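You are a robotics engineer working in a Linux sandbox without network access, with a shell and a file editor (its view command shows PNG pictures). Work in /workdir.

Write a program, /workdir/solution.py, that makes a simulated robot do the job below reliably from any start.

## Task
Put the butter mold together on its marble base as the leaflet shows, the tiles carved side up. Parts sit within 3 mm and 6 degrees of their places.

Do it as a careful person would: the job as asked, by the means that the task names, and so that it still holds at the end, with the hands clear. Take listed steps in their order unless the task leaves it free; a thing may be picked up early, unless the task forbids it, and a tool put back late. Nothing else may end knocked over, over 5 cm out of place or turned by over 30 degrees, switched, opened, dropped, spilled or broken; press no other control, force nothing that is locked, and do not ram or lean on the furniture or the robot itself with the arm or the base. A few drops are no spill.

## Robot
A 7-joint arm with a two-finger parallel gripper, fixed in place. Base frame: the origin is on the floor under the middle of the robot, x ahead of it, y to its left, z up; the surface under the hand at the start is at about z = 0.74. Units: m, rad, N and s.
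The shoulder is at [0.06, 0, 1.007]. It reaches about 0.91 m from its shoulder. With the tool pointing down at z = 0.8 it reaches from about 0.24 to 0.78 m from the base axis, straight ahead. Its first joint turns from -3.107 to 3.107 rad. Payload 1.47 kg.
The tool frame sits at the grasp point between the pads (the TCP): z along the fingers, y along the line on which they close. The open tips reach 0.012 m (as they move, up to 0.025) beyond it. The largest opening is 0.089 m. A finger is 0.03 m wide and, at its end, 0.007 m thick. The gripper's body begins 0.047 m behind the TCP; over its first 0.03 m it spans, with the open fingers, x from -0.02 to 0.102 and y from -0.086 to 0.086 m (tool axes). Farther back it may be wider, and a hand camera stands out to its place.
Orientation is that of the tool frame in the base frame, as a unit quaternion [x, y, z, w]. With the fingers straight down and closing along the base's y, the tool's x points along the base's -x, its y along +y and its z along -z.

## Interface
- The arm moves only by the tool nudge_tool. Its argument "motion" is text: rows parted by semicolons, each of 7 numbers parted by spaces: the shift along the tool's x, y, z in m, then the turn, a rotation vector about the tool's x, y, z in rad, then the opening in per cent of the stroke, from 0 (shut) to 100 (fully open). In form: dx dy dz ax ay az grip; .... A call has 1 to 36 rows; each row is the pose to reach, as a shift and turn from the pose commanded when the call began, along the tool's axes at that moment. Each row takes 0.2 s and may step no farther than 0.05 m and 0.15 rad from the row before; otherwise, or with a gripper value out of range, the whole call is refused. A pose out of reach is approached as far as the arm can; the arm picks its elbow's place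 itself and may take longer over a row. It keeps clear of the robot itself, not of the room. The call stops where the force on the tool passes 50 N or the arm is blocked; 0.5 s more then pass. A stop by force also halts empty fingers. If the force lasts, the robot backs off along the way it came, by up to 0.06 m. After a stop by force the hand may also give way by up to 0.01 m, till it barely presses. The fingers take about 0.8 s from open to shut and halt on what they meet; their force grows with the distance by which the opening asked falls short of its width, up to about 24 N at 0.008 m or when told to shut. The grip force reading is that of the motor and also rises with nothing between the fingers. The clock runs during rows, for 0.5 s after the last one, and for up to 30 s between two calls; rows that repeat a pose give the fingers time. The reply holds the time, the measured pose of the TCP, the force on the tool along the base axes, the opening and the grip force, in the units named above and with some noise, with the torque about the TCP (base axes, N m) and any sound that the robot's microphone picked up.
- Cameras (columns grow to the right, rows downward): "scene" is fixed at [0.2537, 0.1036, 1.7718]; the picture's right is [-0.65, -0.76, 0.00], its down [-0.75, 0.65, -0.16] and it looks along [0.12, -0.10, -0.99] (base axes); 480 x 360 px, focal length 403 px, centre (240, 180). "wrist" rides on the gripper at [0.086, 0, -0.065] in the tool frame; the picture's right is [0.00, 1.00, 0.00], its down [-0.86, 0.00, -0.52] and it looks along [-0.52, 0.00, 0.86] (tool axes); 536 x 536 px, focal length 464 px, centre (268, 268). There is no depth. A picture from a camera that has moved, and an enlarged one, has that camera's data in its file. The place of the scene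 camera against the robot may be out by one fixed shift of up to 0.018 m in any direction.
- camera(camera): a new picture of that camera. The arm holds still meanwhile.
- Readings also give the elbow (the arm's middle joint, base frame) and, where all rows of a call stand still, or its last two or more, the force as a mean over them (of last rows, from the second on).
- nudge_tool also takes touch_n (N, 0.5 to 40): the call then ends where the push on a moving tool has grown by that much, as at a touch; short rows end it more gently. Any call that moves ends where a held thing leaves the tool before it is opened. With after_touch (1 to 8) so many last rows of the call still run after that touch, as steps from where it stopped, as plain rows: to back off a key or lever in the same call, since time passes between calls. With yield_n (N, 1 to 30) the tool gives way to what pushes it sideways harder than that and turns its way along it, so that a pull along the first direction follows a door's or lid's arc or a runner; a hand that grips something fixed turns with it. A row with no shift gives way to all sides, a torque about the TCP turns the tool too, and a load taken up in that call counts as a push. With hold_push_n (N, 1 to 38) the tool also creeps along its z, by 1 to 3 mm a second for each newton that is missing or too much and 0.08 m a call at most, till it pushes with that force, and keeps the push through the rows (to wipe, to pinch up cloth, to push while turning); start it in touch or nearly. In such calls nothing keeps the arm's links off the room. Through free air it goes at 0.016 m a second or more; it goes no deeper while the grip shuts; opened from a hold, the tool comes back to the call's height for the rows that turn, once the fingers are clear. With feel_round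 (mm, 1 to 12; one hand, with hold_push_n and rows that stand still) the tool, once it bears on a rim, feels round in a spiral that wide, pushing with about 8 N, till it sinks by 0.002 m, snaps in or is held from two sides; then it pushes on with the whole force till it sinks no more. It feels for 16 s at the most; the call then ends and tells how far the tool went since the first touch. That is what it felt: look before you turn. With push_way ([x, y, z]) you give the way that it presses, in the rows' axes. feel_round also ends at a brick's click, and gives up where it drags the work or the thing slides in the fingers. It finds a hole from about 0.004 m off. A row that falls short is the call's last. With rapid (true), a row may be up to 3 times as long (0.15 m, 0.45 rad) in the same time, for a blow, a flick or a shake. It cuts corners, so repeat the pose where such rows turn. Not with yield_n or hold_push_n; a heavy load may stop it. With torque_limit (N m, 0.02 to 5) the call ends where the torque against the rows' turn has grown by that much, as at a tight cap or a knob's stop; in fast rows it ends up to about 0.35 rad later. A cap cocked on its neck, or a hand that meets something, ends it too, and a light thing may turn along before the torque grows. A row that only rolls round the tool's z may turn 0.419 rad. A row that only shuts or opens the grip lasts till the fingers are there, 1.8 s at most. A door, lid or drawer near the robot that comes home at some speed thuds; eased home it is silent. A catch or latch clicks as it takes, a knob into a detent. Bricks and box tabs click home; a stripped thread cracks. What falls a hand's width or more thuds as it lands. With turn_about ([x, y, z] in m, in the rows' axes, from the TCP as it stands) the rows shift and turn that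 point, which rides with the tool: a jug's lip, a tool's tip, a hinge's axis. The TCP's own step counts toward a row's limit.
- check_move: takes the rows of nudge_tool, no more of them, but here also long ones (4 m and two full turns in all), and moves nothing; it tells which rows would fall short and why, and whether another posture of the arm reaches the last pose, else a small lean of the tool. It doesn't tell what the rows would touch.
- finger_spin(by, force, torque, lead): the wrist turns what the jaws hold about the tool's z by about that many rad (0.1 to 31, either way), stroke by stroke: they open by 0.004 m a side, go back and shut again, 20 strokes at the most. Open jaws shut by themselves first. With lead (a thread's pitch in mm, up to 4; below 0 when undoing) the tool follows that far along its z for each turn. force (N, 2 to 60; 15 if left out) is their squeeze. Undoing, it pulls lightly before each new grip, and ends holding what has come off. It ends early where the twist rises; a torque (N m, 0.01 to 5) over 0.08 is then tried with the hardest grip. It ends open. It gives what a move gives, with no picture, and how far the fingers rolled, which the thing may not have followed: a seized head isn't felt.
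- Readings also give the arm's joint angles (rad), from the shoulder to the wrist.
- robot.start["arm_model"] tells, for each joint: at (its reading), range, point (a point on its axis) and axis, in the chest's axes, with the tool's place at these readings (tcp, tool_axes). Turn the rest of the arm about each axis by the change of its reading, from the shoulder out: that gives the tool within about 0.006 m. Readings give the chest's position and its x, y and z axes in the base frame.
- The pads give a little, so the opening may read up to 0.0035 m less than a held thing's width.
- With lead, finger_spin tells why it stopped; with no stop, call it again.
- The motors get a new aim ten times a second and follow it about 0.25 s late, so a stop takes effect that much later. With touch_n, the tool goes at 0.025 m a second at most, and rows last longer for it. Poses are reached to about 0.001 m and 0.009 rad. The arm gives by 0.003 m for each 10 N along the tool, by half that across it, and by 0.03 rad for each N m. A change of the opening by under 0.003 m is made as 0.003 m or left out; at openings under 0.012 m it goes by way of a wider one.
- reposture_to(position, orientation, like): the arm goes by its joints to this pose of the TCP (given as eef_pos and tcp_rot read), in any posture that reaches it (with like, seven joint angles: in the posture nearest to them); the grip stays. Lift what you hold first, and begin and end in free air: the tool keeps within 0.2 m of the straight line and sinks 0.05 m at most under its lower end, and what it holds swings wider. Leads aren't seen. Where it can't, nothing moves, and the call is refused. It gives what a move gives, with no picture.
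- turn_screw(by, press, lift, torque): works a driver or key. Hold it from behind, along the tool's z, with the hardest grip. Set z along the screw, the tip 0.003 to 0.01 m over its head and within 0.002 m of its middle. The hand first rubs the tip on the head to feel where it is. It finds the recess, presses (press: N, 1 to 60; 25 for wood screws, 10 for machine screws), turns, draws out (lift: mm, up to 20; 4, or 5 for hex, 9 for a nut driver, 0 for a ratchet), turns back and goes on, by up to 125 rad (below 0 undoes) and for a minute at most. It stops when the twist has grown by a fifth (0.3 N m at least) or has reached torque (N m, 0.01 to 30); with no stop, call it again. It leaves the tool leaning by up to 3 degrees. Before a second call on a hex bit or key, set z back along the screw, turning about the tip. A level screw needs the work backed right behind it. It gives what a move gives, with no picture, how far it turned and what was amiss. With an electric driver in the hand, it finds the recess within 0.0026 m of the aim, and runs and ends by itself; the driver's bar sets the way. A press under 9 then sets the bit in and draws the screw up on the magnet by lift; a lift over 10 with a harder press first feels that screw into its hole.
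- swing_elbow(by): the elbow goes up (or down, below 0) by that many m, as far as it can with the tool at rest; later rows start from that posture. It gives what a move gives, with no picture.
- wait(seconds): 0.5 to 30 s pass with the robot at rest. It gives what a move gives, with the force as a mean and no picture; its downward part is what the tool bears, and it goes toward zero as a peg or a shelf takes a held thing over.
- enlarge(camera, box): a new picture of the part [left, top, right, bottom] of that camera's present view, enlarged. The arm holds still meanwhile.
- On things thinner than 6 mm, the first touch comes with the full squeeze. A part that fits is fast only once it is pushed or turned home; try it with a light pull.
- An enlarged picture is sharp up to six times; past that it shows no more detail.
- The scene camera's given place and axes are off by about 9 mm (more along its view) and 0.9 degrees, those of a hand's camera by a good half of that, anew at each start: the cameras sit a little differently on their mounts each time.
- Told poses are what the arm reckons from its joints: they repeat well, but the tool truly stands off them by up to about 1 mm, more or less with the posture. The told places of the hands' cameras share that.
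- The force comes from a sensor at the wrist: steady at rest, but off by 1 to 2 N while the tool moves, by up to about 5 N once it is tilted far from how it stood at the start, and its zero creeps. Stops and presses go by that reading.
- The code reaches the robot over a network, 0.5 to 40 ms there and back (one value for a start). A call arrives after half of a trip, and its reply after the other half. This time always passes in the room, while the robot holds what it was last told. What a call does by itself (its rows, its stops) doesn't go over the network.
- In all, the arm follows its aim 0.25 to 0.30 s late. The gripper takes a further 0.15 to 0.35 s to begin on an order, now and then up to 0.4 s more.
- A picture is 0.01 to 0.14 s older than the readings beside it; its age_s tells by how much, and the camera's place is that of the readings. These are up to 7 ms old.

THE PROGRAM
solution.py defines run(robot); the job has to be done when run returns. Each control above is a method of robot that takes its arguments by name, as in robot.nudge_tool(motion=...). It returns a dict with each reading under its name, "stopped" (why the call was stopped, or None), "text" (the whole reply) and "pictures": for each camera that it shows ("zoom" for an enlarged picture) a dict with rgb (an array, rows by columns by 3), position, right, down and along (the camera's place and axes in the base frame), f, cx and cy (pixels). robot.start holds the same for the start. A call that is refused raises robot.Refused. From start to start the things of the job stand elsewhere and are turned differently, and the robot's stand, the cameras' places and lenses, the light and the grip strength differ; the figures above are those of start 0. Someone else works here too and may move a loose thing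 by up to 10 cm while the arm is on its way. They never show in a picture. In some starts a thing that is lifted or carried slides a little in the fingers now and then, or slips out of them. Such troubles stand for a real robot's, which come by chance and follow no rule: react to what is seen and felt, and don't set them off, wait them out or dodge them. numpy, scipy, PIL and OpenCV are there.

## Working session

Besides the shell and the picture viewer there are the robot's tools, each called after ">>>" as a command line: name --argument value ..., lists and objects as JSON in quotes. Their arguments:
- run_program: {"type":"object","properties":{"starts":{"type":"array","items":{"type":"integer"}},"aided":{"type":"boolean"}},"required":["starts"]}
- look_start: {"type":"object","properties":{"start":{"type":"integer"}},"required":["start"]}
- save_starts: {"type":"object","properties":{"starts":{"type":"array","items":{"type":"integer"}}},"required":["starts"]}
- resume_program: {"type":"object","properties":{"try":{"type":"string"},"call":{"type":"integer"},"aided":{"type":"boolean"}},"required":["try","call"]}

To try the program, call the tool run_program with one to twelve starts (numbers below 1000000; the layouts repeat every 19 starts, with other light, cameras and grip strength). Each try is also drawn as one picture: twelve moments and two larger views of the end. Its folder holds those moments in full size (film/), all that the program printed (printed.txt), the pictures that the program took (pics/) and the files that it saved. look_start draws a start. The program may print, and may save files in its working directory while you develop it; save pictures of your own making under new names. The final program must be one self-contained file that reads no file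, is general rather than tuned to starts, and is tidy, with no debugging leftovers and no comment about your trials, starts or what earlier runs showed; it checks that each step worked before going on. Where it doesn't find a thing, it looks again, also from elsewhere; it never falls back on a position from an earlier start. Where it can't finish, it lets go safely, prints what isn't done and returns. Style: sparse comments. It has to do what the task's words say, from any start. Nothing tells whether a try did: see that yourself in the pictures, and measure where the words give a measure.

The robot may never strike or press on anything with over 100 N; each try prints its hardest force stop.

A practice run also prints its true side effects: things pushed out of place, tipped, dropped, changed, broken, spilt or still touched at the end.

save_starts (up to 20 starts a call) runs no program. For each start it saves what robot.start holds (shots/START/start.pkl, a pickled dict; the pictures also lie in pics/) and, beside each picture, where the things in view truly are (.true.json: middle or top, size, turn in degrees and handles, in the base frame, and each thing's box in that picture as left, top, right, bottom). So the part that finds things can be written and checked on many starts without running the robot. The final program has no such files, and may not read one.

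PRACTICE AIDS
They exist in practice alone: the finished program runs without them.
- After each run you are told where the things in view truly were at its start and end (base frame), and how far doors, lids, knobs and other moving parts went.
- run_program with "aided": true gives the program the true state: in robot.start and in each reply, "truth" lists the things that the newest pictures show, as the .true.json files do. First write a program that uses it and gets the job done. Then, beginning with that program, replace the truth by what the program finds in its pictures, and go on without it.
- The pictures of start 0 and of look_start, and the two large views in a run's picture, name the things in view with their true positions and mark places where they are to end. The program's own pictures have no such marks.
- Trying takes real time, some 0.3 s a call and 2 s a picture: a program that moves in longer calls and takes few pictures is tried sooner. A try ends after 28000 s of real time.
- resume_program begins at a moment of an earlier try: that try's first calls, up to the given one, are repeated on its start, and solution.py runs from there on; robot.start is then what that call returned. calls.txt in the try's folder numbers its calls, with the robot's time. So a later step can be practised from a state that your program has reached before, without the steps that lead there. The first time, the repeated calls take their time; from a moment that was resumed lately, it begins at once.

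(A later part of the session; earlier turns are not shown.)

```bash
cd /workdir && cat src/10_geom.py src/20_parts.py src/30_vision.py
```

```text
"""Assembles the butter mold: model-based vision with the wrist camera, guarded insertions."""
from functools import cached_property, lru_cache
from itertools import permutations, product

import cv2
import numpy as np
from scipy.ndimage import label
from scipy.optimize import least_squares
from scipy.spatial.transform import Rotation

MM = 0.001
X, Y, Z = np.eye(3)


# ---------------------------------------------------------------- geometry

def first(items):
    return items[0]


def wrap(a):
    return (a + np.pi) % (2 * np.pi) - np.pi


def rot(v):
    return cv2.Rodrigues(np.asarray(v, float))[0]


def rotvec(R):
    return Rotation.from_matrix(R).as_rotvec()


def nearest_rotation(M):
    U, _, V = np.linalg.svd(M)
    return U @ V


def pose(p=(0, 0, 0), R=None):
    T = np.eye(4)
    T[:3, 3] = p
    if R is not None:
        T[:3, :3] = R
    return T


def upright(x, y, z, yaw=0.0):
    return pose((x, y, z), rot(Z * yaw))


def inv(T):
    return pose(-T[:3, :3].T @ T[:3, 3], T[:3, :3].T)


def apply(T, points):
    return np.asarray(points) @ T[:3, :3].T + T[:3, 3]


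def twist(v):
    return pose(v[:3], rot(v[3:6]))


def untwist(T):
    return np.r_[T[:3, 3], rotvec(T[:3, :3])]


def shifted(T, d):
    return pose(T[:3, 3] + d, T[:3, :3])


def unit(v):
    return v / np.maximum(np.linalg.norm(v, axis=-1, keepdims=True), 1e-12)


def heading(T):
    return np.arctan2(T[1, 0], T[0, 0])


def box_corners(boxes):
    return boxes[:, np.array([[i, j, k] for i in (0, 1) for j in (0, 1) for k in (0, 1)]), np.arange(3)]


class Shape:
    """A rigid body, given in mm, as solid boxes and as points along the edges that show in a picture."""

    def __init__(self, step=1.7, least=1):
        self.step, self.least, self._rows, self._boxes, self._cores = step, least, [], [], []

    def edge(self, a, b, n1, n2, radius=0.0, kind=0, margin=0.8):
        a, b = np.array(a, float), np.array(b, float)
        length = np.linalg.norm(b - a)
        along = (b - a) / length
        count = max(self.least, int(length / self.step + 0.371))
        for s in margin + (length - 2 * margin) * (np.arange(count) + 0.5) / count:
            self._rows.append(np.r_[(a + s * along) * MM, along, n1, n2, radius * MM, kind])

    def solid(self, lo, hi, rounding=0.0):
        self._boxes.append(np.array([lo, hi], float) * MM)
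        self._cores.append(np.array([np.add(lo, rounding), np.subtract(hi, rounding)]) * MM)

    def box(self, lo, hi, radius=0.0):
        self.solid(lo, hi, 0.3 * radius)
        ends = np.array([np.array(lo) + radius, np.array(hi) - radius], float)
        for k in range(3):
            i, j = (k + 1) % 3, (k + 2) % 3
            for si in (0, 1):
                for sj in (0, 1):
                    a, b = ends.copy()
                    a[i] = b[i] = ends[si, i]
                    a[j] = b[j] = ends[sj, j]
                    self.edge(a, b, np.eye(3)[i] * (2 * si - 1), np.eye(3)[j] * (2 * sj - 1), radius, int(radius > 0))

    def prism(self, outline, z0, z1):
        """Edges of an upright prism whose outline runs anticlockwise."""
        pts = np.c_[outline, np.zeros(len(outline))]
        normals = [np.cross(unit(b - a), Z) for a, b in zip(pts, np.roll(pts, -1, 0))]
        for i, (a, b) in enumerate(zip(pts, np.roll(pts, -1, 0))):
            self.edge(a + z1 * Z, b + z1 * Z, normals[i], Z)
            self.edge(a + z0 * Z, b + z0 * Z, normals[i], -Z)
            if np.cross(normals[i - 1], normals[i])[2] > 0:
                self.edge(a + z0 * Z, a + z1 * Z, normals[i - 1], normals[i])

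    def rim(self, outline, z, normal=Z):
        pts = np.c_[outline, np.full(len(outline), z)]
        for a, b in zip(pts, np.roll(pts, -1, 0)):
            self.edge(a, b, normal, normal)

    def hole(self, x, y, z, radius, normal=Z):
        for a in np.arange(16) * np.pi / 8:
            c, s = np.cos(a), np.sin(a)
            self._rows.append(np.r_[np.array([x + radius * c, y + radius * s, z]) * MM, -s, c, 0, normal, normal, 0, 0])

    def pin(self, x, y, z0, z1, radius):
        self.solid((x - 0.7 * radius, y - 0.7 * radius, z0), (x + 0.7 * radius, y + 0.7 * radius, z1))
        for side in (1, -1):
            self.edge((x, y, z0), (x, y, z1), X, X, side * radius, 2)

    def done(self):
        rows = np.array(self._rows).reshape(-1, 14)
        self.points, self.along, self.n1, self.n2 = (rows[:, i:i + 3] for i in (0, 3, 6, 9))
        self.radius, self.kind = rows[:, 12], rows[:, 13]
        self.boxes, self.cores = np.array(self._boxes), np.array(self._cores)
        self.lo, self.hi = self.boxes[:, 0].min(0), self.boxes[:, 1].max(0)
        self.bulk = self.boxes[np.prod(self.boxes[:, 1] - self.boxes[:, 0], axis=1) > 1e-6]
        return self

    def inner_points(self, depth):
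        """Points spread through the body, but for its pins, that deep under its surface."""
        rows = ([np.linspace(a + depth, b - depth, int((b - a) / 0.018) + 2) for a, b in zip(*box)] for box in self.bulk)
        return np.array([point for row in rows for point in product(*row)])

    def contour(self, eye):
        """Edge points and their directions as seen from a point in the body's own frame."""
        ray = unit(eye - self.points)
        f1, f2 = (ray * self.n1).sum(1), (ray * self.n2).sum(1)
        out = unit(np.cross(self.along, ray))
        out *= np.where((self.kind == 1) & ((out * (self.n1 + self.n2)).sum(1) < 0), -1, 1)[:, None]
        crease = (self.kind == 1) & (np.minimum(f1, f2) > 0.15) & (self.radius < 1.1 * MM)
        out[crease] = unit(self.n1 + self.n2)[crease]
        keep = np.select([self.kind == 0, self.kind == 1], [np.maximum(f1, f2) > 0.05, crease | (f1 * f2 < 0)], True)
        keep &= np.abs((ray * self.along).sum(1)) < 0.97
        return (self.points + out * self.radius[:, None])[keep], self.along[keep]

    def hides(self, eye, points, grow=0.0):
        """Which of the points lie behind this body, all in the body's own frame."""
        d = points - eye
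        d = np.where(np.abs(d) < 1e-9, 1e-9, d)[:, None]
        boxes = self.boxes if grow > 0 else self.cores
        t0, t1 = (boxes[:, 0] - grow - eye) / d, (boxes[:, 1] + grow - eye) / d
        near, far = np.minimum(t0, t1).max(2), np.maximum(t0, t1).min(2)
        return ((near < far) & (far > 0) & (near < 1 - 4 * max(grow, 0) / np.linalg.norm(d, axis=2))).any(1)


def rectangle(x, y, hx, hy):
    return [(x - hx, y - hy), (x + hx, y - hy), (x + hx, y + hy), (x - hx, y + hy)]


# ---------------------------------------------------------------- the kit (mm; origin under the middle)

SLAB_TOP, RECESS_DEPTH, PITCH, PIN_X, PIN_Y, END_X, WALL = 22.0, 3.0, 47.0, 89.0, 27.5, 72.5, 48.0


def base_shape():
    s = Shape(2.5)
    s.solid((-120, -60, 0), (120, 60, SLAB_TOP - RECESS_DEPTH))
    s.rim(rectangle(0, 0, 120, 60), SLAB_TOP)
    for i in (-1, 0, 1):
        s.rim(rectangle(i * PITCH, 0, 21, 21), SLAB_TOP)
    for i in (-1, 1):
        s.solid((-120, min(21 * i, 60 * i), 0), (120, max(21 * i, 60 * i), SLAB_TOP))
        s.solid((min(68 * i, 120 * i), -60, 0), (max(68 * i, 120 * i), 60, SLAB_TOP))
        for j in (-1, 1):
            s.pin(i * PIN_X, j * PIN_Y, SLAB_TOP, SLAB_TOP + 11, 2.75)
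            s.solid((i * PIN_X - 1.5, j * PIN_Y - 1.5, SLAB_TOP), (i * PIN_X + 1.5, j * PIN_Y + 1.5, SLAB_TOP + 14))
    return s.done()


def side_shape():
    """The grooves face -y."""
    s = Shape()
    grooves = [(-END_X, 4.95), (-PITCH / 2, 2.9), (PITCH / 2, 2.9), (END_X, 4.95)]
    outline = [(-99, -6.5)]
    for x, half in grooves:
        outline += [(x - half, -6.5), (x - half, -2.7), (x + half, -2.7), (x + half, -6.5)]
    s.prism(outline + [(99, -6.5), (99, 6.5), (-99, 6.5)], 0, WALL)
    s.solid((-99, -2.7, 0), (99, 6.5, WALL))
    cuts = [-99] + [x + k * half for x, half in grooves for k in (-1, 1)] + [99]
    for x0, x1 in zip(cuts[::2], cuts[1::2]):
        s.solid((x0, -6.5, 0), (x1, 6.5, WALL))
    for i in (-1, 1):
        s.hole(i * PIN_X, 0, WALL, 3.15)
        s.hole(i * PIN_X, 0, 0, 3.15, -Z)
    return s.done()


def block_shape(x, y, z, radius):
    s = Shape(1.4, 14)
    s.box((-x / 2, -y / 2, 0), (x / 2, y / 2, z), radius)
    return s.done()


def clamp_shape():
    s = Shape(1.4, 12)
    s.box((-34, -6, 18), (34, 6, 30), 1.9)
    for i in (-1, 1):
        s.pin(i * PIN_Y, 0, 2, 18, 2.8)
        s.solid((i * PIN_Y - 1.5, -1.5, 0), (i * PIN_Y + 1.5, 1.5, 2))
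    return s.done()


def presser_shape():
    s = Shape()
    for i in (-1, 0, 1):
        s.box((i * PITCH - 20.3, -20.3, 0), (i * PITCH + 20.3, 20.3, 40), 1.5)
    s.box((-70, -11, 40), (70, 11, 58), 4.0)
    return s.done()


def holder_shape():
    s = Shape(3.0)
    s.solid((-120, -40, 0), (120, 40, 5))
    cuts = [-120] + [x + k * half for x, half in ((-20, 3.25), (20, 3.25), (60, 5.3), (100, 5.3)) for k in (-1, 1)] + [120]
    for x0, x1 in zip(cuts[::2], cuts[1::2]):
        s.solid((x0, -40, 0), (x1, 40, 16))
        s.rim(rectangle((x0 + x1) / 2, 0, (x1 - x0) / 2, 40), 16)
    for x, y in product((-100, -60), (-PIN_Y, PIN_Y)):
        s.hole(x, y, 16, 3.9)
    return s.done()


SHAPES = {
    "base": base_shape(),
    "holder": holder_shape(),
    "tile": block_shape(40.8, 40.8, 16, 1.0),
    "side": side_shape(),
    "end": block_shape(49.2, 9, 48, 0.8),
    "divider": block_shape(49.2, 5, 48, 0.6),
    "clamp": clamp_shape(),
    "presser": presser_shape(),
}


def spun(kind, axis, angle=np.pi):
    middle = Z * SHAPES[kind].hi[2] / 2
    return pose(middle) @ pose(R=rot(axis * angle)) @ pose(-middle)


BOARDS = ("end", "divider")
SYMMETRIES = {
    "tile": [spun("tile", Z, k * np.pi / 2) for k in range(4)],
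    "side": [np.eye(4), spun("side", Y)],
    "end": [np.eye(4)] + [spun("end", axis) for axis in (X, Y, Z)],
    "divider": [np.eye(4)] + [spun("divider", axis) for axis in (X, Y, Z)],
    "clamp": [np.eye(4), spun("clamp", Z)],
    "presser": [np.eye(4), spun("presser", Z)],
}

# The leaflet's steps: each kind's seats (x, y, z over the slab, turn) and how far a part slides in.
STEPS = {
    "tile": ([(i * PITCH, 0, -RECESS_DEPTH, 0) for i in (-1, 0, 1)], RECESS_DEPTH),
    "side": ([(0, PIN_Y, 0, 0), (0, -PIN_Y, 0, np.pi)], 14.0),
    "end": ([(i * END_X, 0, 0, np.pi / 2) for i in (-1, 1)], WALL),
    "divider": ([(i * PITCH / 2, 0, 0, np.pi / 2) for i in (-1, 1)], WALL),
    "clamp": ([(i * PIN_X, 0, WALL - 18, np.pi / 2) for i in (-1, 1)], 18.0),
    "presser": ([(0, 0, 16 - RECESS_DEPTH, 0)], WALL - 16 + RECESS_DEPTH),
}


def seat_on_base(kind, index):
    x, y, z, turn = STEPS[kind][0][index]
    return upright(x * MM, y * MM, (z + SLAB_TOP) * MM, turn)


# Ways in which a part can lie, by the body axis that points up.
UP = {"+z": np.eye(3), "-z": rot(X * np.pi), "+y": rot(X * np.pi / 2), "-y": rot(-X * np.pi / 2),
      "+x": rot(-Y * np.pi / 2), "-x": rot(Y * np.pi / 2)}


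def up_side(T):
    return max(UP, key=lambda up: UP[up][2] @ T[2, :3])


def lying(kind, up):
    """The pose of a part that lies on the level z = 0 with its middle over the origin."""
    corners = box_corners(SHAPES[kind].boxes).reshape(-1, 3) @ UP[up].T
    lo, hi = corners.min(0), corners.max(0)
    return pose((-(lo[0] + hi[0]) / 2, -(lo[1] + hi[1]) / 2, -lo[2]), UP[up])


def at_rest(body, level):
    """The nearest pose in which a body lies squarely on a level."""
    rest = lying(body.kind, up_side(body.T))
    turn = body.T[:3, :3] @ rest[:3, :3].T
    return upright(*body.centre[:2], level, np.arctan2(turn[1, 0] - turn[0, 1], turn[0, 0] + turn[1, 1])) @ rest


def tip_reach(opening):
    return np.interp(opening / MM, [0, 13, 30.7, 40.8, 48.8, 57.9, 70.7, 88.8],
                     [24.5, 25.5, 25.3, 24.4, 23.2, 21.7, 18.6, 12.5]) * MM


def hand_shape(opening):
    """The gripper in the tool frame; its first six boxes are the fingers."""
    s, half, tip = Shape(), opening / MM / 2, tip_reach(opening) / MM
    for x, thick, z0, z1 in ((15, 7.5, tip - 17, tip), (16, 14, tip - 38, tip - 17), (16, 24, tip - 58, tip - 38)):
        s.solid((-x, half, z0), (x, half + thick, z1))
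        s.solid((-x, -half - thick, z0), (x, -half, z1))
    span = np.interp(half, [10, 27.5, 44.5], [60, 74, 86])
    s.solid((-12, -span, -90), (12, span, tip - 58))
    s.solid((-26, -50, -85), (26, 50, -47))
    s.solid((-54, -54, -170), (46, 54, -85))
    s.solid((70, -18, -110), (114, 18, -62))
    s.solid((-42, -42, -300), (42, 42, -170))
    return s.done()


class Body:
    def __init__(self, kind, T, shape=None):
        self.kind, self.shape, self.T = kind, shape or SHAPES[kind], T
        self.seat, self.sure = None, False

    @property
    def centre(self):
        return apply(self.T, (self.shape.lo + self.shape.hi) / 2)

    @property
    def corners(self):
        return apply(self.T, box_corners(self.shape.boxes))

    def slices(self):
        """The corners of its boxes, those of a tilted body cut into steps."""
        if np.abs(self.T[2, :3]).max() > 0.998:
            return self.corners
        cuts = [np.linspace(lo, hi, 5).T for lo, hi in self.shape.boxes]
        cells = [[c[range(3), i], c[range(3), np.add(i, 1)]] for c in cuts for i in product(range(4), repeat=3)]
        return apply(self.T, box_corners(np.array(cells)))


# ---------------------------------------------------------------- pictures and edge fitting

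def sample(image, uv):
    uv = np.asarray(uv, np.float32)
    flat = uv.reshape(1, -1, 2)
    parts = [cv2.remap(image, flat[:, i:i + 30000], None, cv2.INTER_LINEAR, borderMode=cv2.BORDER_REPLICATE)[0]
             for i in range(0, flat.shape[1], 30000)]
    return np.concatenate(parts or [np.zeros(0)]).reshape(uv.shape[:-1] + image.shape[2:])


def disc(radius):
    return cv2.getStructuringElement(cv2.MORPH_ELLIPSE, (2 * radius + 1,) * 2)


def edge_field(image):
    """Edge strength from 0 to 1, with twice the angle of the edge's normal as its phase."""
    gx, gy = (cv2.Sobel(image, cv2.CV_32F, i, 1 - i, scale=0.25) for i in (1, 0))
    field = (gx * gx - gy * gy).sum(2) + 2j * (gx * gy).sum(2)
    size = np.abs(field) + 1e-6
    return (field / size * np.tanh(np.sqrt(size) / (image.mean(2) + 20) / 0.15)).astype(np.complex64)


def direction_bins(field, slack):
    """Edge strength from 0 to 255 in eight directions, widened by some pixels."""
    size = np.abs(field) + 1e-6
    layers = (size * np.maximum((field * np.exp(-0.25j * np.pi * k)).real / size, 0) ** 3 for k in range(8))
    return np.array([cv2.GaussianBlur(cv2.dilate(np.uint8(255 * m), disc(slack)), (0, 0), 1.0) for m in layers])


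def direction_of(normal):
    return np.round(np.arctan2(normal[:, 1], normal[:, 0]) * 8 / np.pi).astype(int) % 8


class Lens:
    """What is learnt about the wrist camera: its place on the tool, its error, the table's colour."""

    def __init__(self):
        self.mount, self.error, self.white = np.eye(4), np.eye(4), np.zeros(2)
        self._mounts = []

    def note(self, mount):
        self._mounts.append(mount)
        mean = np.mean(self._mounts, 0)
        self.mount = pose(mean[:3, 3], nearest_rotation(mean[:3, :3]))

    def balance(self, views):
        chroma = np.concatenate([v.chroma[::6, ::6].reshape(-1, 2) for v in views])
        light = np.concatenate([v.image[::6, ::6].max(2).ravel() for v in views])
        usable = light < 250
        self.white = np.median(chroma[usable & (light > np.median(light[usable]))], 0)


class View:
    def __init__(self, picture, lens, opening):
        self.lens, self.f = lens, picture["f"]
        self.middle = np.array([picture["cx"], picture["cy"]]) - 0.5
        axes = np.stack([picture["right"], picture["down"], picture["along"]], 1)
        self.told = pose(picture["position"], nearest_rotation(axes))
        self.image = cv2.GaussianBlur(np.asarray(picture["rgb"], np.float32), (0, 0), 0.7)
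        self.size = np.array(self.image.shape[1::-1])
        self.hand_shape = hand_shape(opening)
        self.hand_shape.boxes = self.hand_shape.boxes[:6]

    @property
    def T(self):
        return self.told @ self.lens.error

    @property
    def tool(self):
        return self.told @ inv(self.lens.mount)

    @property
    def fingers(self):
        return Body("hand", self.tool, self.hand_shape)

    @property
    def chroma(self):
        return -np.diff(np.log(cv2.GaussianBlur(self.image, (0, 0), 0.7) + 3), axis=2)

    @cached_property
    def wood(self):
        a, b = np.moveaxis(self.chroma - self.lens.white, 2, 0)
        return np.clip((np.minimum(a + b, 3 * a) - 0.2) / 0.2, 0, 1).astype(np.float32)

    @cached_property
    def bins(self):
        return direction_bins(edge_field(self.image), 2)

    def hide(self, load):
        """Counts a held part, given in the tool frame, as a piece of the fingers."""
        corners = load.corners
        self.hand_shape.boxes = np.r_[self.hand_shape.boxes, np.stack([corners.min(1), corners.max(1)], 1)]

    def project(self, points):
        P = apply(inv(self.T), points)
        return P[..., :2] / np.maximum(P[..., 2:], 1e-3) * self.f + self.middle

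    def shows(self, points, blockers=(), border=4):
        uv, eye = self.project(points), self.T[:3, 3]
        seen = ((uv > border) & (uv < self.size - 1 - border)).all(1)
        for body, grow in [(b, 0.4 * MM) for b in blockers] + [(self.fingers, 1.5 * MM)]:
            back = inv(body.T)
            seen[seen] = ~body.shape.hides(apply(back, eye), apply(back, points[seen]), grow)
        return seen

    def mask(self, bodies):
        """1 where neither the fingers nor these bodies cover the picture."""
        free = np.ones(self.image.shape[:2], np.uint8)
        for body in list(bodies) + [self.fingers]:
            for corners in apply(body.T, box_corners(body.shape.boxes + [[-2 * MM], [2 * MM]])):
                uv = np.clip(self.project(corners), -4000, 4000)
                cv2.fillConvexPoly(free, cv2.convexHull(uv.astype(np.int32)), 0)
        return free

    def outline(self, bodies, blockers=()):
        """Visible edge points of the bodies, their pixels and the edges' normals in the picture."""
        points, along = [], []
        for body in bodies:
            eye = apply(inv(body.T), self.T[:3, 3])
            P, D = body.shape.contour(eye)
            keep = ~body.shape.hides(eye, P, -0.15 * MM)
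            P, D = apply(body.T, P[keep]), D[keep] @ body.T[:3, :3].T
            keep = self.shows(P, [b for b in list(bodies) + list(blockers) if b is not body])
            points.append(P[keep])
            along.append(D[keep])
        points, along = np.concatenate(points), np.concatenate(along)
        uv = self.project(points)
        tangent = unit(self.project(points + 1e-4 * along) - uv)
        return points, uv, np.c_[-tangent[:, 1], tangent[:, 0]]

    def match(self, uv, normal, spread):
        """Offsets in pixels to the likeliest edge along each normal, and whether there is one."""
        steps = np.arange(-np.ceil(2 * spread + 1), np.ceil(2 * spread + 1) + 0.1, 0.5)
        line = uv[:, None] + normal[:, None] * steps[None, :, None]
        across = np.c_[-normal[:, 1], normal[:, 0]][:, None]
        profile = sum(sample(self.image, line + s * across) for s in (-1.5, 0, 1.5)) / 3
        slope = np.linalg.norm(profile[:, 2:] - profile[:, :-2], axis=2)
        left, mid, right, steps = slope[:, :-2], slope[:, 1:-1], slope[:, 2:], steps[2:-2]
        contrast = mid / (profile[:, 2:-2].mean(2) + 20)
        peak = (mid >= right) & (mid > left) & (contrast > 0.035)
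        merit = peak * np.minimum(contrast, 0.2) * np.exp(-(steps / spread) ** 2 / 2)
        best = np.arange(len(uv)), merit.argmax(1)
        a, b, c = left[best], mid[best], right[best]
        return steps[best[1]] + 0.25 * (a - c) / np.minimum(a - 2 * b + c, -1e-9), merit[best] > 0.003

    def jacobian(self, points, normal, frame):
        """How far the edge points move along their normals for a small twist in the frame."""
        P = apply(inv(self.T), points)
        g = np.c_[normal, -(normal * P[:, :2]).sum(1) / P[:, 2]] * self.f / P[:, 2:]
        g = g @ self.T[:3, :3].T @ frame[:3, :3]
        return np.c_[g, np.cross(apply(inv(frame), points), g)]


def moved(bodies, D):
    return [Body(b.kind, D @ b.T, b.shape) for b in bodies]


def search(bodies, views, frame, reach, blockers=()):
    """The twist in the frame, on a grid within reach, that best lays the bodies' edges on the pictures'."""
    sets = []
    for view in views:
        points, _, normal = view.outline(bodies, blockers)
        if len(points) >= 10:
            pick = np.linspace(0, len(points) - 1, min(len(points), 160)).astype(int)
            sets.append((view, points[pick], normal[pick]))
    if not sets:
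        return np.eye(4)
    rate = np.max([np.percentile(np.abs(v.jacobian(P, n, frame)), 85, axis=0) for v, P, n in sets], 0)
    counts = np.ceil(np.array(reach) * rate / 3.5).astype(int)
    while np.prod(2 * counts + 1.0) > 25000:
        counts[counts.argmax()] -= 1
    grid = np.stack(np.meshgrid(*[np.linspace(-r, r, 2 * c + 1) if c else [0.0] for r, c in zip(reach, counts)]), -1)
    grid = grid.reshape(-1, 6)
    turns = Rotation.from_rotvec(grid[:, 3:]).as_matrix().astype(np.float32)
    score = np.zeros(len(grid))
    for (view, points, normal), i in product(sets, range(0, len(grid), 2000)):
        C, batch = (inv(view.T) @ frame).astype(np.float32), slice(i, i + 2000)
        P = apply(inv(frame), points).astype(np.float32) @ (C[:3, :3] @ turns[batch]).transpose(0, 2, 1)
        P += apply(C, grid[batch, :3]).astype(np.float32)[:, None]
        uv = np.clip(P[..., :2] / P[..., 2:] * view.f + view.middle + 0.5, 0, view.size - 1).astype(int)
        score[batch] += view.bins[direction_of(normal), uv[..., 1], uv[..., 0]].sum(1)
    score *= 1 - 0.04 * np.linalg.norm(grid / np.maximum(reach, 1e-9), axis=1)
    return frame @ twist(grid[score.argmax()]) @ inv(frame)


class Fit:
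    """Moves the bodies as one until their edges lie on those in the pictures.

    sigma is the uncertainty of their pose as a twist in the frame; D is the move found, support the share of
    their visible edge points that then lie on an edge, count the number of those points; cross_support counts
    only the edges that run across the picture.
    """

    def __init__(self, bodies, views, frame, sigma, blockers=(), reach=None, spreads=(3.0, 2.0, 1.4, 1.2)):
        D = np.eye(4) if reach is None else search(bodies, views, frame, reach, blockers)
        prior = np.diag(1 / np.square(sigma))
        for spread in spreads + (None,):
            H, b, hits = np.zeros((6, 6)), np.zeros(6), [np.zeros((0, 2), bool)]
            for view in views:
                points, uv, normal = view.outline(moved(bodies, D), blockers)
                if len(points) < 10:
                    continue
                offset, found = view.match(uv, normal, spread or 1.0)
                hits.append(np.c_[found & (np.abs(offset) < 0.9), np.abs(normal[:, 1]) > 0.9])
                J = view.jacobian(points, normal, frame)
                weight = found / (1 + (offset / (0.35 * (spread or 1.0))) ** 2) * min(1, 300 / len(points)) / 2
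                H += J.T @ (J * weight[:, None])
                b += J.T @ (weight * np.where(found, offset, 0))
            if spread:
                step = np.linalg.solve(H + prior, b - prior @ untwist(inv(frame) @ D @ frame))
                D = frame @ twist(step) @ inv(frame) @ D
        hits, across = np.concatenate(hits).T
        self.D, self.information, self.count = D, H, len(hits)
        self.support, self.cross_support = hits.sum() / max(len(hits), 1), hits[across].sum() / (across.sum() + 4)
        self.twist = untwist(inv(frame) @ D @ frame)


def calibrate(lens, base, views):
    """Solves for the camera's error and the base's pose from pictures of the base."""
    for reach in ([0.012, 0.012, 0, 0, 0, 0.03], None):
        seen = []
        for view in views:
            frame = shifted(base.T, Z * SLAB_TOP * MM)
            fit = Fit([base], [view], frame, [0.02, 0.02, 0.01, 0.03, 0.03, 0.05], reach=reach)
            if fit.support > 0.45 and fit.count > 200:
                cover = np.linalg.inv(fit.information + np.eye(6)) + np.diag([0.3 * MM] * 3 + [0.0012] * 3) ** 2
                seen.append((view, inv(view.T) @ fit.D @ frame, np.linalg.cholesky(np.linalg.inv(cover)).T))
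        if len(seen) < 4:
            return False

        def misfit(x):
            rows = [W @ untwist(inv(frame @ twist(x[6:])) @ v.told @ twist(x[:6]) @ T) for v, T, W in seen]
            level = (frame @ twist(x[6:]))[2, :2] / 0.002
            return np.r_[np.concatenate(rows), x[:3] / 0.006, x[3:6] / 0.012, level]

        x = least_squares(misfit, np.r_[untwist(lens.error), np.zeros(6)], loss="soft_l1", x_scale=MM).x
        lens.error, top = twist(x[:6]), frame @ twist(x[6:])
        base.T = upright(*top[:3, 3] - Z * SLAB_TOP * MM, heading(top))
    return True
```

```bash
cd /workdir && cat src/35_find.py src/40_arm.py
```

```text
# ---------------------------------------------------------------- finding things

CELL = 2 * MM


class Chart:
    """What the pictures show on one level, as seen from straight above."""

    def __init__(self, views, z, middle, half, hiding=()):
        self.z, self.corner, n = z, np.asarray(middle)[:2] - half, int(2 * half / CELL)
        self.edges, self.count = np.zeros((n, n), np.complex64), np.zeros((n, n), np.float32)
        self.wood, self.light = np.ones((n, n), np.float32), np.zeros((n, n), np.float32)
        for view in views:
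            K = np.array([[view.f, 0, view.middle[0]], [0, view.f, view.middle[1]], [0, 0, 1]])
            H = K @ inv(view.T)[:3] @ [[CELL, 0, self.corner[0]], [0, CELL, self.corner[1]], [0, 0, z], [0, 0, 1]]
            blur = max(0.35 * CELL * view.f / max(view.T[2, 3] - z, 0.08) - 0.4, 0.1)
            layers = (cv2.GaussianBlur(view.image, (0, 0), blur), view.wood, view.mask(hiding))
            image, wood, seen = (cv2.warpPerspective(m, H, (n, n), flags=cv2.INTER_LINEAR | cv2.WARP_INVERSE_MAP)
                                 for m in layers)
            ahead = H[2, 0] * np.arange(n) + H[2, 1] * np.arange(n)[:, None] + H[2, 2] > 0.03
            seen = (cv2.erode(seen, np.ones((5, 5), np.uint8)) > 0) & ahead
            self.edges += edge_field(image) * seen
            self.light += image.mean(2) * seen
            self.wood = np.where(seen, np.minimum(self.wood, wood), self.wood)
            self.count += seen
        self.edges /= np.maximum(self.count, 1)
        self.light /= np.maximum(self.count, 1)
        self.wood *= self.count > 0

    def rectangles(self, size, where, wanted, wooden=True):
        """The best places (x, y, yaw) for a rectangle whose middle lies in the mask."""
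        cells = np.argwhere(where)[:, ::-1]
        if not len(cells):
            return []
        hx, hy = np.array(size) / CELL / 2
        u, v = (np.linspace(-0.85, 0.85, int(np.clip(h / 1.5, 2, 10))) * h for h in (hx, hy))
        rings = [np.array([(a, b) for a in p for b in q]) for p, q in (
            (u, (-hy, hy)), ((-hx, hx), v), (u, (-0.4 * hy, 0.4 * hy)), (u, (-hy - 2.5, hy + 2.5)), ((-hx - 2.5, hx + 2.5), v))]
        share = min(hx, hy) / (hx + hy) * 0.6 + 0.2
        n, best, yaws = len(self.wood), np.full(len(cells), -9.0), np.zeros(len(cells))
        edges, wood = self.edges.ravel(), self.wood.ravel()
        for yaw in np.linspace(0, np.pi, int(np.clip(3 * max(hx, hy), 36, 120)), endpoint=False):
            spots = [np.clip((cells @ (1, n))[:, None] + np.round(r @ rot(Z * yaw)[:2, :2].T).astype(int) @ (1, n), 0, n * n - 1)
                     for r in rings]
            along, across = ((edges[s].mean(1) * np.exp(-2j * yaw)).real for s in spots[:2])
            score = share * across - (1 - share) * along if hx >= hy else (1 - share) * across - share * along
            if wooden:
                inside, beside, beyond = (wood[s].mean(1) for s in spots[2:])
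                score += inside - 0.25 * (beside + beyond)
            yaws, best = np.where(score > best, yaw, yaws), np.maximum(score, best)
        found = []
        while len(found) < wanted and best.max() > (0.75 if wooden else 0.12):
            i = best.argmax()
            found.append((*(self.corner + cells[i] * CELL), yaws[i]))
            best[np.linalg.norm(cells - cells[i], axis=1) < max(0.6 * max(hx, hy), 6)] = -9
        return found

    def border(self, angles, inside, where):
        """The nearest long straight edge around the given points: its length, outward normal and offset."""
        cells = np.argwhere((np.abs(self.edges) > 0.08) & where)
        points, edges, lines = cells[:, ::-1] * CELL + self.corner, self.edges[tuple(cells.T)], []
        for angle in angles:
            normal = np.array([np.cos(angle), np.sin(angle), 0])
            start = (inside @ normal).max()
            weight = np.minimum(np.abs(edges), 0.25) * 2 * CELL * (np.cos(np.angle(edges) - 2 * angle) > 0.85)
            counts = np.histogram(points @ normal[:2] - start, 300, (0, 300 * CELL), weights=weight)[0]
            lines.append((np.convolve(counts, (0.5, 1, 0.5), "same"), normal, start + (np.arange(300) + 0.5) * CELL))
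        lengths, normal, offsets = max(lines, key=lambda line: line[0].max())
        i = np.argmax(lengths >= 0.6 * lengths.max())
        i += lengths[i:i + 3].argmax()
        return lengths[i], normal, offsets[i]


def seen_in(body, views, blockers=(), most=5):
    """The pictures that show most of a body."""
    corners = apply(body.T, box_corners(np.array([[body.shape.lo, body.shape.hi]]))[0])
    worth = np.array([v.shows(corners).mean() ** 2 / np.linalg.norm(v.T[:3, 3] - body.centre) ** 0.5
                      * (v.shows(corners).mean() > 0.3) for v in views])
    return [views[i] for i in np.argsort(-worth)[:most] if worth[i] > 0]


def woodiness(body, views, blockers=()):
    """How much of the body's picture is wood, and how much of its near surroundings."""
    inner, outer = [np.zeros(0)], [np.zeros(0)]
    for view in views:
        points, uv, normal = view.outline([body], blockers)
        eye, bare = apply(inv(body.T), view.T[:3, 3]), view.mask(blockers)
        step = (np.linalg.norm(points - view.T[:3, 3], axis=1, keepdims=True) / view.f
                * (normal @ view.T[:3, :2].T))
        for sign in (-1, 1):
            covered = body.shape.hides(eye, eye + 2 * (apply(inv(body.T), points + 3 * sign * step) - eye))
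            inner.append(sample(view.wood, uv + 3 * sign * normal)[covered])
            outer.append(sample(view.wood * bare, uv + 3 * sign * normal)[~covered])
    return [w.mean() if len(w) else 0.5 for w in map(np.concatenate, (inner, outer))]


def settle(body, views, blockers=(), slack=0.004, loose=False):
    """Fits a body to the pictures, at its height and tilt unless loose; returns it and how well it fits."""
    arm = max(body.shape.hi[0], 0.03)
    tilt, height = (0.15, 0.006) if loose else (0.006, 0.001)
    fit = Fit([body], views, pose(body.centre), [0.01, 0.01, height, tilt, tilt, 0.15], blockers,
              [slack, slack, 0, 0, 0, min(slack / arm, 0.25)] if slack else None, (6.0, 4.0) * loose + (3.0, 2.0, 1.4, 1.2))
    body = moved([body], fit.D)[0]
    inner, outer = woodiness(body, views, blockers)
    return body, (fit.support - 1.5 * max(0.85 - inner, 0) - 0.2 * outer) * min(fit.count / 60, 1)


def roughness(tile, view, sign, blockers):
    """How strongly the middle of a tile's upper or lower face is patterned; None where it cannot be seen."""
    u = np.linspace(-0.014, 0.014, 36)
    points = apply(tile.T, [(x, y, 0.008 + sign * 0.008) for x in u for y in u])
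    seen = view.shows(points, blockers)
    if seen.mean() < 0.4 or sign * unit(view.T[:3, 3] - tile.centre) @ tile.T[:3, 2] < 0.25:
        return None
    patch = np.log(sample(view.image, view.project(points))[:, 0] + 15).reshape(len(u), -1)
    return np.percentile(np.abs(cv2.GaussianBlur(patch, (0, 0), 0.6) - cv2.GaussianBlur(patch, (0, 0), 2.5)).ravel()[seen], 92)


def carved_side_out(tile, views, blockers):
    """The tile's pose with its z pointing out of the carved face."""
    for view, sign in product(views, (1, -1)):
        pattern = roughness(tile, view, sign, blockers)
        if pattern is not None:
            return tile.T if (pattern > 0.055) == (sign > 0) else tile.T @ spun("tile", X)
    return tile.T


def find_base(views, table):
    best, top = (0.0, None), table + SLAB_TOP * MM
    for view in views:
        axis = view.T[:3, 2]
        chart = Chart([view], top, view.T[:3, 3] + axis * (top - view.T[2, 3]) / axis[2], 0.36)
        around = cv2.morphologyEx(cv2.medianBlur(chart.light, 5), cv2.MORPH_CLOSE, np.ones((35, 35), np.uint8))
        sunken = (chart.light < 0.92 * around) & (chart.light > 0.3 * around) & (chart.wood < 0.5)
        where = cv2.erode(sunken.astype(np.uint8), np.ones((11, 11), np.uint8))
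        for x, y, yaw in chart.rectangles((0.136, 0.042), where, 3, wooden=False):
            base = Body("base", upright(x, y, table, yaw))
            fit = Fit([base], [view], shifted(base.T, Z * SLAB_TOP * MM), [0.02, 0.02, 0.01, 0.015, 0.015, 0.1],
                      reach=[0.008, 0.008, 0, 0, 0, 0.06])
            T = fit.D @ base.T
            if fit.support * min(fit.count / 450, 1) > best[0]:
                best = fit.support * min(fit.count / 450, 1), Body("base", upright(T[0, 3], T[1, 3], table, heading(T)))
    return best[1] if best[0] > 0.55 else None


def find_holder(views, table, middle, half, known, least=0.4):
    chart = Chart(views, table + 0.016, middle, half, known)
    where = cv2.erode((cv2.blur(chart.wood, (25, 25)) > 0.55).astype(np.uint8), np.ones((3, 3), np.uint8))
    options = []
    for (x, y, yaw), turn in product(chart.rectangles((0.24, 0.08), where & (chart.count >= 2), 4), (0, np.pi)):
        holder = Body("holder", upright(x, y, table, yaw + turn))
        chosen = seen_in(holder, views)
        holder.T = search([holder], chosen, holder.T, [0.09, 0.008, 0, 0, 0, 0.06], known) @ holder.T
        options.append(settle(holder, seen_in(holder, views), known))
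    holder, quality = max(options, key=lambda r: r[1], default=(None, 0))
    return holder if quality > least else None


def in_slot(board, holder):
    return bool(np.all(np.abs(apply(inv(holder.T), board.centre) - (0.04, 0, 0.029)) < (0.065, 0.04, 0.004)))


def overlap(a, b):
    """Whether two bodies would reach into one another."""
    for p, q in ((a, b), (b, a)):
        points = apply(inv(q.T) @ p.T, p.shape.inner_points(2.4 * MM))[:, None]
        if ((points > q.shape.bulk[:, 0] + MM) & (points < q.shape.bulk[:, 1] - MM)).all(2).any():
            return True
    return False


def footing(body, others, table):
    """1 if the body could rest as it is on the table and the others, 0.5 if it merely touches them, else 0."""
    points = np.r_[apply(body.T, body.shape.points), body.corners.reshape(-1, 3)]
    gaps = points[:, 2] - table
    for other in others:
        local = apply(inv(other.T), points)[:, None]
        outside = np.maximum(np.maximum(other.shape.boxes[:, 0] - local, local - other.shape.boxes[:, 1]), 0)
        gaps = np.minimum(gaps, np.linalg.norm(outside, axis=2).min(1))
    feet = (points[gaps < 0.003, :2] / MM).astype(np.float32)
    if not len(feet) or gaps.min() < -0.004:
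        return 0
    return 1 if cv2.pointPolygonTest(cv2.convexHull(feet), tuple(body.centre[:2] / MM), True) > -5 else 0.5


def find(kind, number, views, level, middle, half, known):
    """Candidates for parts of a kind that stand upright on a level, each with how well it fits."""
    shape = SHAPES[kind]
    top = shape.bulk[shape.bulk[:, 1, 2] > shape.hi[2] - MM]
    size = (top[:, 1].max(0) - top[:, 0].min(0))[:2]
    chart = Chart(views, level + shape.hi[2] - 0.5 * MM, middle, half, [b for b in known if b.kind not in ("holder", "base")])
    core = max(int(0.5 * size.min() / CELL), 1)
    where = cv2.erode((chart.wood > 0.5).astype(np.uint8), np.ones((core, core), np.uint8))
    where &= cv2.dilate((np.abs(chart.edges) > 0.35).astype(np.uint8), np.ones((int(size.min() / CELL) + 5,) * 2, np.uint8))
    found = []
    for x, y, yaw in chart.rectangles(size, where & (chart.count >= min(2, len(views))), number + 4):
        options = [Body(kind, upright(x, y, level, yaw + turn)) for turn in ((0, np.pi) if kind == "side" else (0,))]
        chosen = seen_in(options[0], views)
        if chosen:
            found.append(max((settle(b, chosen, known) for b in options), key=lambda r: r[1]))
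    return found


@lru_cache(None)
def attitudes(kind):
    """Rotations, some 7 mm apart at the part's ends, that cover all the ways in which it can look."""
    count, seen = int(np.ceil(np.pi / 2 * SHAPES[kind].hi[0] / 0.007)), {}
    count = max(count, 6)
    for yaw, pitch, roll in product(range(4 * count), range(-count, count + 1), range(24)):
        R = rot(Z * yaw * np.pi / 2 / count) @ rot(Y * pitch * np.pi / 2 / count) @ rot(X * roll * np.pi / 12)
        if abs(R[2, 0]) * SHAPES[kind].hi[0] < 0.036:
            seen.setdefault(min(tuple(np.round(R @ S[:3, :3] * 40 + 0.123).ravel()) for S in SYMMETRIES[kind]), R)
    return list(seen.values())


class Hull:
    """The space over the table that shows as wood in every picture and that the known bodies do not fill."""

    VOXEL, PAD = 4 * MM, 30

    def __init__(self, views, floor, middle, half, known):
        self.views, self.known = views, known
        self.corner = np.r_[middle[:2] - half, floor.level - 0.5 * self.VOXEL]
        size = (int(2 * half / self.VOXEL),) * 2 + (33,)
        self.filled = np.zeros(np.add(size, 2 * self.PAD), bool)
        columns = np.indices(size[:2] + (1,)).reshape(3, -1).T
        columns = columns[floor.at(floor.off, self.points(columns)) < 0.04]
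        woods = [cv2.dilate((cv2.blur(view.wood, (3, 3)) > 0.4).astype(np.uint8), disc(4)) for view in views]
        states = [np.pad(np.where(view.mask([]), 2 * wood, 1), 1, constant_values=1) for view, wood in zip(views, woods)]
        for layer in range(size[2]):
            cells, votes = columns + (0, 0, layer), 0
            for view, state in zip(views, states):
                uv = np.clip(view.project(self.points(cells)) + 1.5, 0, view.size + 1).astype(int)
                state = state[uv[:, 1], uv[:, 0]]
                cells, votes = cells[state > 0], (votes + state // 2)[state > 0]
            cells = cells[votes >= 2]
            for body in known:
                points = apply(inv(body.T), self.points(cells))[:, None]
                cells = cells[~((points > body.shape.bulk[:, 0] + MM) & (points < body.shape.bulk[:, 1] - MM)).all(2).any(1)]
            self.filled[tuple(cells.T + self.PAD)] = True
        self.corner -= self.PAD * self.VOXEL
        self.edges = {view: self.strange_edges(view) for view in views}

    def points(self, cells):
        return cells * self.VOXEL + self.corner

    def strange_edges(self, view):
        """The picture's edges without those of the known bodies."""
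        explained = np.zeros(view.image.shape[:2], np.uint8)
        for uv, normal in zip(*view.outline(self.known)[1:]):
            ends = np.round(uv + np.outer((-2.5, 2.5), (-normal[1], normal[0]))).astype(int)
            cv2.line(explained, *map(tuple, ends.tolist()), 1, 4)
        return direction_bins(edge_field(view.image) * (1 - explained) * view.mask([]), 3)

    def placements(self, kind):
        """For each lump and attitude, the origins with which the part fits in and has most edges nearby."""
        shape, labels, strides = SHAPES[kind], label(self.filled)[0], np.array(self.filled.strides)
        probes, rim = (np.random.default_rng(0).permutation(points)[:24] for points in (shape.inner_points(3 * MM), shape.points))
        edginess = np.zeros(self.filled.shape, np.float32)
        for lump in np.flatnonzero(np.bincount(labels[self.filled]) > 80):
            cells = np.argwhere(labels == lump)
            views = seen_in(Body(kind, pose(self.points(cells).mean(0))), self.views, most=4)
            edginess[tuple(cells.T)] = sum(sample(self.edges[v].max(0), v.project(self.points(cells))) / 255 for v in views) / max(len(views), 2)
            for R in attitudes(kind):
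                inner, outer = (np.round((points - probes[0]) @ R.T / self.VOXEL).astype(int) @ strides for points in (probes, rim))
                index, misses = cells @ strides, 0
                for chunk in np.split(inner, (6, 12)):
                    misses = misses + (~self.filled.take(index[:, None] + chunk, mode="clip")).sum(1)
                    index, misses = index[misses < 3], misses[misses < 3]
                if len(index):
                    score = edginess.take(index[:, None] + outer, mode="clip").mean(1) - 0.02 * misses
                    best = np.transpose(np.unravel_index(index[np.argsort(-score)[:60]], self.filled.shape))
                    yield score.max(), R, self.points(best) - R @ probes[0], views

    def find(self, kind):
        """Parts of a kind in any pose, each with how well it fits."""
        ranked = []
        for _, R, origins, views in sorted(self.placements(kind), key=lambda p: -p[0])[:1500]:
            body, score = Body(kind, pose(origins[0], R)), np.zeros(len(origins))
            for view in views:
                points, _, normal = view.outline([body])
                pick = slice(None, None, len(points) // 40 + 1)
                if len(points) >= 10:
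                    uv = np.clip(view.project(origins[:, None] + points[pick] - origins[0]) + 0.5, 0, view.size - 1).astype(int)
                    score += self.edges[view][direction_of(normal[pick]), uv[..., 1], uv[..., 0]].mean(1) / max(len(views), 2)
            ranked.append((score.max(), Body(kind, pose(origins[score.argmax()], R))))
        return [settle(body, seen_in(body, self.views), self.known, 0, True) for _, body in sorted(ranked, key=lambda r: -r[0])[:40]]


class Floor:
    """The bare table around the base. Its near edge is open, a table's end may be at a wall, and whatever else
    is not bare may be something that stands up, like the leaflet."""

    def __init__(self, views, table, base, bodies):
        chart = Chart(views, table, base.centre, 0.7, bodies)
        self.corner, self.level = chart.corner, table
        edges = np.hypot(*(cv2.GaussianBlur(m.copy(), (0, 0), 1.2) for m in (chart.edges.real, chart.edges.imag)))
        covered = np.zeros(edges.shape, np.uint8)
        for corners in (c for body in bodies for c in body.corners):
            cv2.fillConvexPoly(covered, cv2.convexHull(self.cells(corners)), 1)
        rough = (edges > 0.17) | (chart.wood > 0.5) | ((chart.count == 0) & (cv2.dilate(covered, disc(12)) == 0))
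        plain = (~rough | (cv2.dilate(covered, disc(6)) > 0)).astype(np.uint8)
        labels = cv2.connectedComponents(cv2.morphologyEx(plain, cv2.MORPH_OPEN, disc(6)))[1]
        bare = np.isin(labels, labels[covered > 0]) & (labels > 0)

        inside, places = np.array([b.centre for b in bodies]), np.indices(bare.shape)[::-1].transpose(1, 2, 0) * CELL + self.corner
        _, front, edge = chart.border(bearing(base.centre) + np.radians(np.arange(120, 240, 0.5)), inside, True)
        ends = [chart.border(np.arctan2(front[1], front[0]) + np.radians(turn + np.linspace(-1, 1, 5)), inside, places @ front[:2] < edge)
                for turn in (90, -90)]
        self.walls = [(normal, offset) for length, normal, offset in ends if length > 0.25]
        self.off = np.max([places @ normal[:2] - offset for normal, offset in self.walls + [(front, edge)]], 0)
        taken = (~bare & (self.off < -0.012)).astype(np.uint8)
        _, labels, stats, _ = cv2.connectedComponentsWithStats(taken)
        taken &= (stats[labels, cv2.CC_STAT_AREA] > 100) & np.isin(labels, labels[cv2.dilate(covered, disc(22)) == 0])
        self.free = (taken == 0) & (self.off < -0.005)
        outside, inside = (cv2.distanceTransform(m, cv2.DIST_L2, 5) for m in (taken, 1 - taken))
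        self.depth = (outside - inside) * CELL

    def cells(self, points):
        return np.round((points[..., :2] - self.corner) / CELL).astype(np.int32)

    def at(self, chart, points):
        cells = np.clip(self.cells(points), 0, len(chart) - 1)
        return chart[cells[..., 1], cells[..., 0]]

# ---------------------------------------------------------------- arm

STROKE = 0.0889
GIVE = 0.0003
SHOULDER = np.array([0.06, 0.0])


def hand(p, yaw, lean=0.0):
    """Tool pose with the fingers down, x along yaw, the tips swung towards x by lean."""
    c, s = np.cos(yaw), np.sin(yaw)
    return pose(p, np.array([[c, s, 0], [s, -c, 0], [0, 0, -1.0]]) @ rot(Y * lean))


def hand_yaw(T):
    return np.arctan2(T[..., 1, 0] + T[..., 0, 1], T[..., 0, 0] - T[..., 1, 1])


def hand_lean(T):
    return np.arctan2(T[..., 2, 0], -T[..., 2, 2])


def bearing(p):
    return np.arctan2(p[..., 1] - SHOULDER[1], p[..., 0] - SHOULDER[0])


def radius_of(p):
    return np.linalg.norm(p[..., :2] - SHOULDER, axis=-1)


def wrist_of(T):
    return T[..., :3, 3] - 0.27 * T[..., :3, 2]


def polar(angle, radius, z):
    return np.array([SHOULDER[0] + radius * np.cos(angle), SHOULDER[1] + radius * np.sin(angle), z])


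class Arm:
    """Keeps track of the commanded pose and turns poses in the base frame into rows."""

    def __init__(self, robot):
        self.robot, self.reading, self.opening = robot, robot.start, STROKE
        self.aim = self.measured()
        model = robot.start["arm_model"]
        chest = np.array(robot.start["chest position"])
        self.q0, self.limits = np.array(model["at"]), np.array(model["range"])
        self.pivots, self.axes = np.array(model["point"]) + chest, unit(np.array(model["axis"]))
        self.tool0 = pose(model["tcp"] + chest, nearest_rotation(np.array(model["tool_axes"]).T))

    def measured(self):
        return pose(self.reading["eef_pos"], Rotation.from_quat(self.reading["tcp_rot"]).as_matrix())

    @property
    def width(self):
        return self.reading["grip_width"]

    @property
    def force(self):
        return np.array(self.reading["force"])

    def forward(self, q):
        T, axes, pivots = np.eye(4), [], []
        for axis, pivot, angle in zip(self.axes, self.pivots, q - self.q0):
            axes.append(T[:3, :3] @ axis)
            pivots.append(apply(T, pivot))
            R = rot(axis * angle)
            T = T @ pose(pivot - R @ pivot, R)
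        T = T @ self.tool0
        return T, np.vstack([np.cross(axes, T[:3, 3] - pivots).T, np.array(axes).T]), np.array(pivots)

    def joints(self, T):
        """Elbow-up joint angles for a tool pose, or None where it is out of reach."""
        angle = bearing(T[:3, 3] - 0.15 * T[:3, 2])
        q = np.array([angle, 0.3, 0.0, 1.9, 0.0, 0.9, wrap(angle - hand_yaw(T))])
        free = [0, 1, 3, 4, 5, 6]
        for _ in range(30):
            now, J, _ = self.forward(q)
            error = np.r_[T[:3, 3] - now[:3, 3], rotvec(T[:3, :3] @ now[:3, :3].T)]
            if np.abs(error).max() < 3e-4:
                q[6] = wrap(q[6])
                return q if np.all((q > self.limits[:, 0]) & (q < self.limits[:, 1])) else None
            J = J[:, free]
            step = J.T @ np.linalg.solve(J @ J.T + 2e-5 * np.eye(6), error)
            q[free] += step * min(1, 0.4 / np.abs(step).max())
        return None

    def strain(self, T):
        """By how much a pose turns the wrist towards flipping over or folding against the forearm."""
        q = self.joints(T)
        return np.inf if q is None else max(0.25 - q[5], q[5] - 1.9, abs(q[4]) - 1.7, 0)

    def send(self, path, **options):
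        """Run through the poses; returns why the arm stopped early, or None."""
        percent = np.clip(100 * self.opening / STROKE, 0, 100)
        for i in range(0, len(path), 36):
            part = path[i:i + 36]
            rows = (" ".join("%.6f" % v for v in untwist(inv(self.aim) @ T)) + " %.1f" % percent for T in part)
            self.reading = self.robot.nudge_tool(motion="; ".join(rows), **options)
            self.aim = part[-1]
            if self.reading["stopped"]:
                self.aim = self.measured()
                return self.reading["stopped"]
        return None

    def between(self, A, B, step):
        d = untwist(inv(A) @ B)
        count = int(max(np.linalg.norm(d[:3]) / step, np.linalg.norm(d[3:]) / 0.142)) + 1
        return [A @ twist(d * k / count) for k in range(1, count + 1)]

    def reposture(self, q):
        self.reading = self.robot.reposture_to(position=self.aim[:3, 3].tolist(), like=q.tolist(),
                                               orientation=Rotation.from_matrix(self.aim[:3, :3]).as_quat().tolist())
        self.resume()

    def resume(self):
        """In free air: takes the measured pose for the commanded one where the two have drifted apart."""
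        drift = untwist(inv(self.aim) @ self.measured())
        if np.linalg.norm(drift[:3]) > 0.0015 or np.linalg.norm(drift[3:]) > 0.012:
            self.aim = self.measured()

    def unload(self, free):
        """Comes up by as much as the arm has given under its push."""
        self.aim = shifted(self.measured(), -Z * GIVE * max(self.force[2] - free, 0))
        self.send([shifted(self.aim, Z * np.round(GIVE * max(self.force[2] - free, 0) / MM) * MM)] * 2)

    def aim_for(self, want, now, point=np.zeros(3)):
        """The pose to command, in steps that the motors can make, to bring a point of the tool from now to want."""
        turn = rotvec(want[:3, :3] @ now[:3, :3].T)
        R = rot(np.where(np.abs(turn) > 0.0062, turn, 0))
        step = apply(want, point) - R @ now[:3, :3] @ point - now[:3, 3]
        step = np.where(np.abs(step) > 0.58 * MM, np.round(step / MM) * MM, 0)
        return pose(self.aim[:3, 3] + step, R @ self.aim[:3, :3])

    def sweep(self, A, B, dip, straighten):
        """Poses along an arc about the shoulder, drawn in by dip midway, the wrist turning the way that its joint allows."""
        a0, a1 = bearing(A[:3, 3]), bearing(B[:3, 3])
        y0, y1 = hand_yaw(A), hand_yaw(B)
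        q = self.joints(B)
        roll = wrap(a1 - y1) if q is None else q[6]
        turn = a1 - a0 - roll + self.reading["joint angles"][6]
        turn += wrap(y1 - y0 - turn)
        t0, t1 = (rotvec(hand(0, y)[:3, :3].T @ T[:3, :3]) for y, T in ((y0, A), (y1, B)))
        r0, r1 = radius_of(A[:3, 3]), radius_of(B[:3, 3])
        length = np.linalg.norm([(a1 - a0) * max(r0, r1), abs(r1 - r0) + np.pi * dip, B[2, 3] - A[2, 3]])
        bend = np.linalg.norm(t0) + np.linalg.norm(t1) if straighten else np.linalg.norm(t1 - t0)
        count = int(max(length / 0.04, (abs(turn) + bend) * (1.5 if dip else 1) / 0.14)) + 1
        path = []
        for u in np.arange(1, count + 1) / count:
            r, v = r0 + (r1 - r0) * u, u * u * (3 - 2 * u) if dip else u
            p = polar(a0 + (a1 - a0) * u, max(r - dip * np.sin(np.pi * u), min(r, 0.32)), A[2, 3] + (B[2, 3] - A[2, 3]) * u)
            tilt = t0 * max(1 - 3 * u, 0) + t1 * max(3 * u - 2, 0) if straighten else t0 + (t1 - t0) * v
            path.append(hand(p, y0 + turn * v) @ pose(R=rot(tilt)))
        return path

    def grip(self, opening):
        self.opening = opening
        self.send([self.aim])
```

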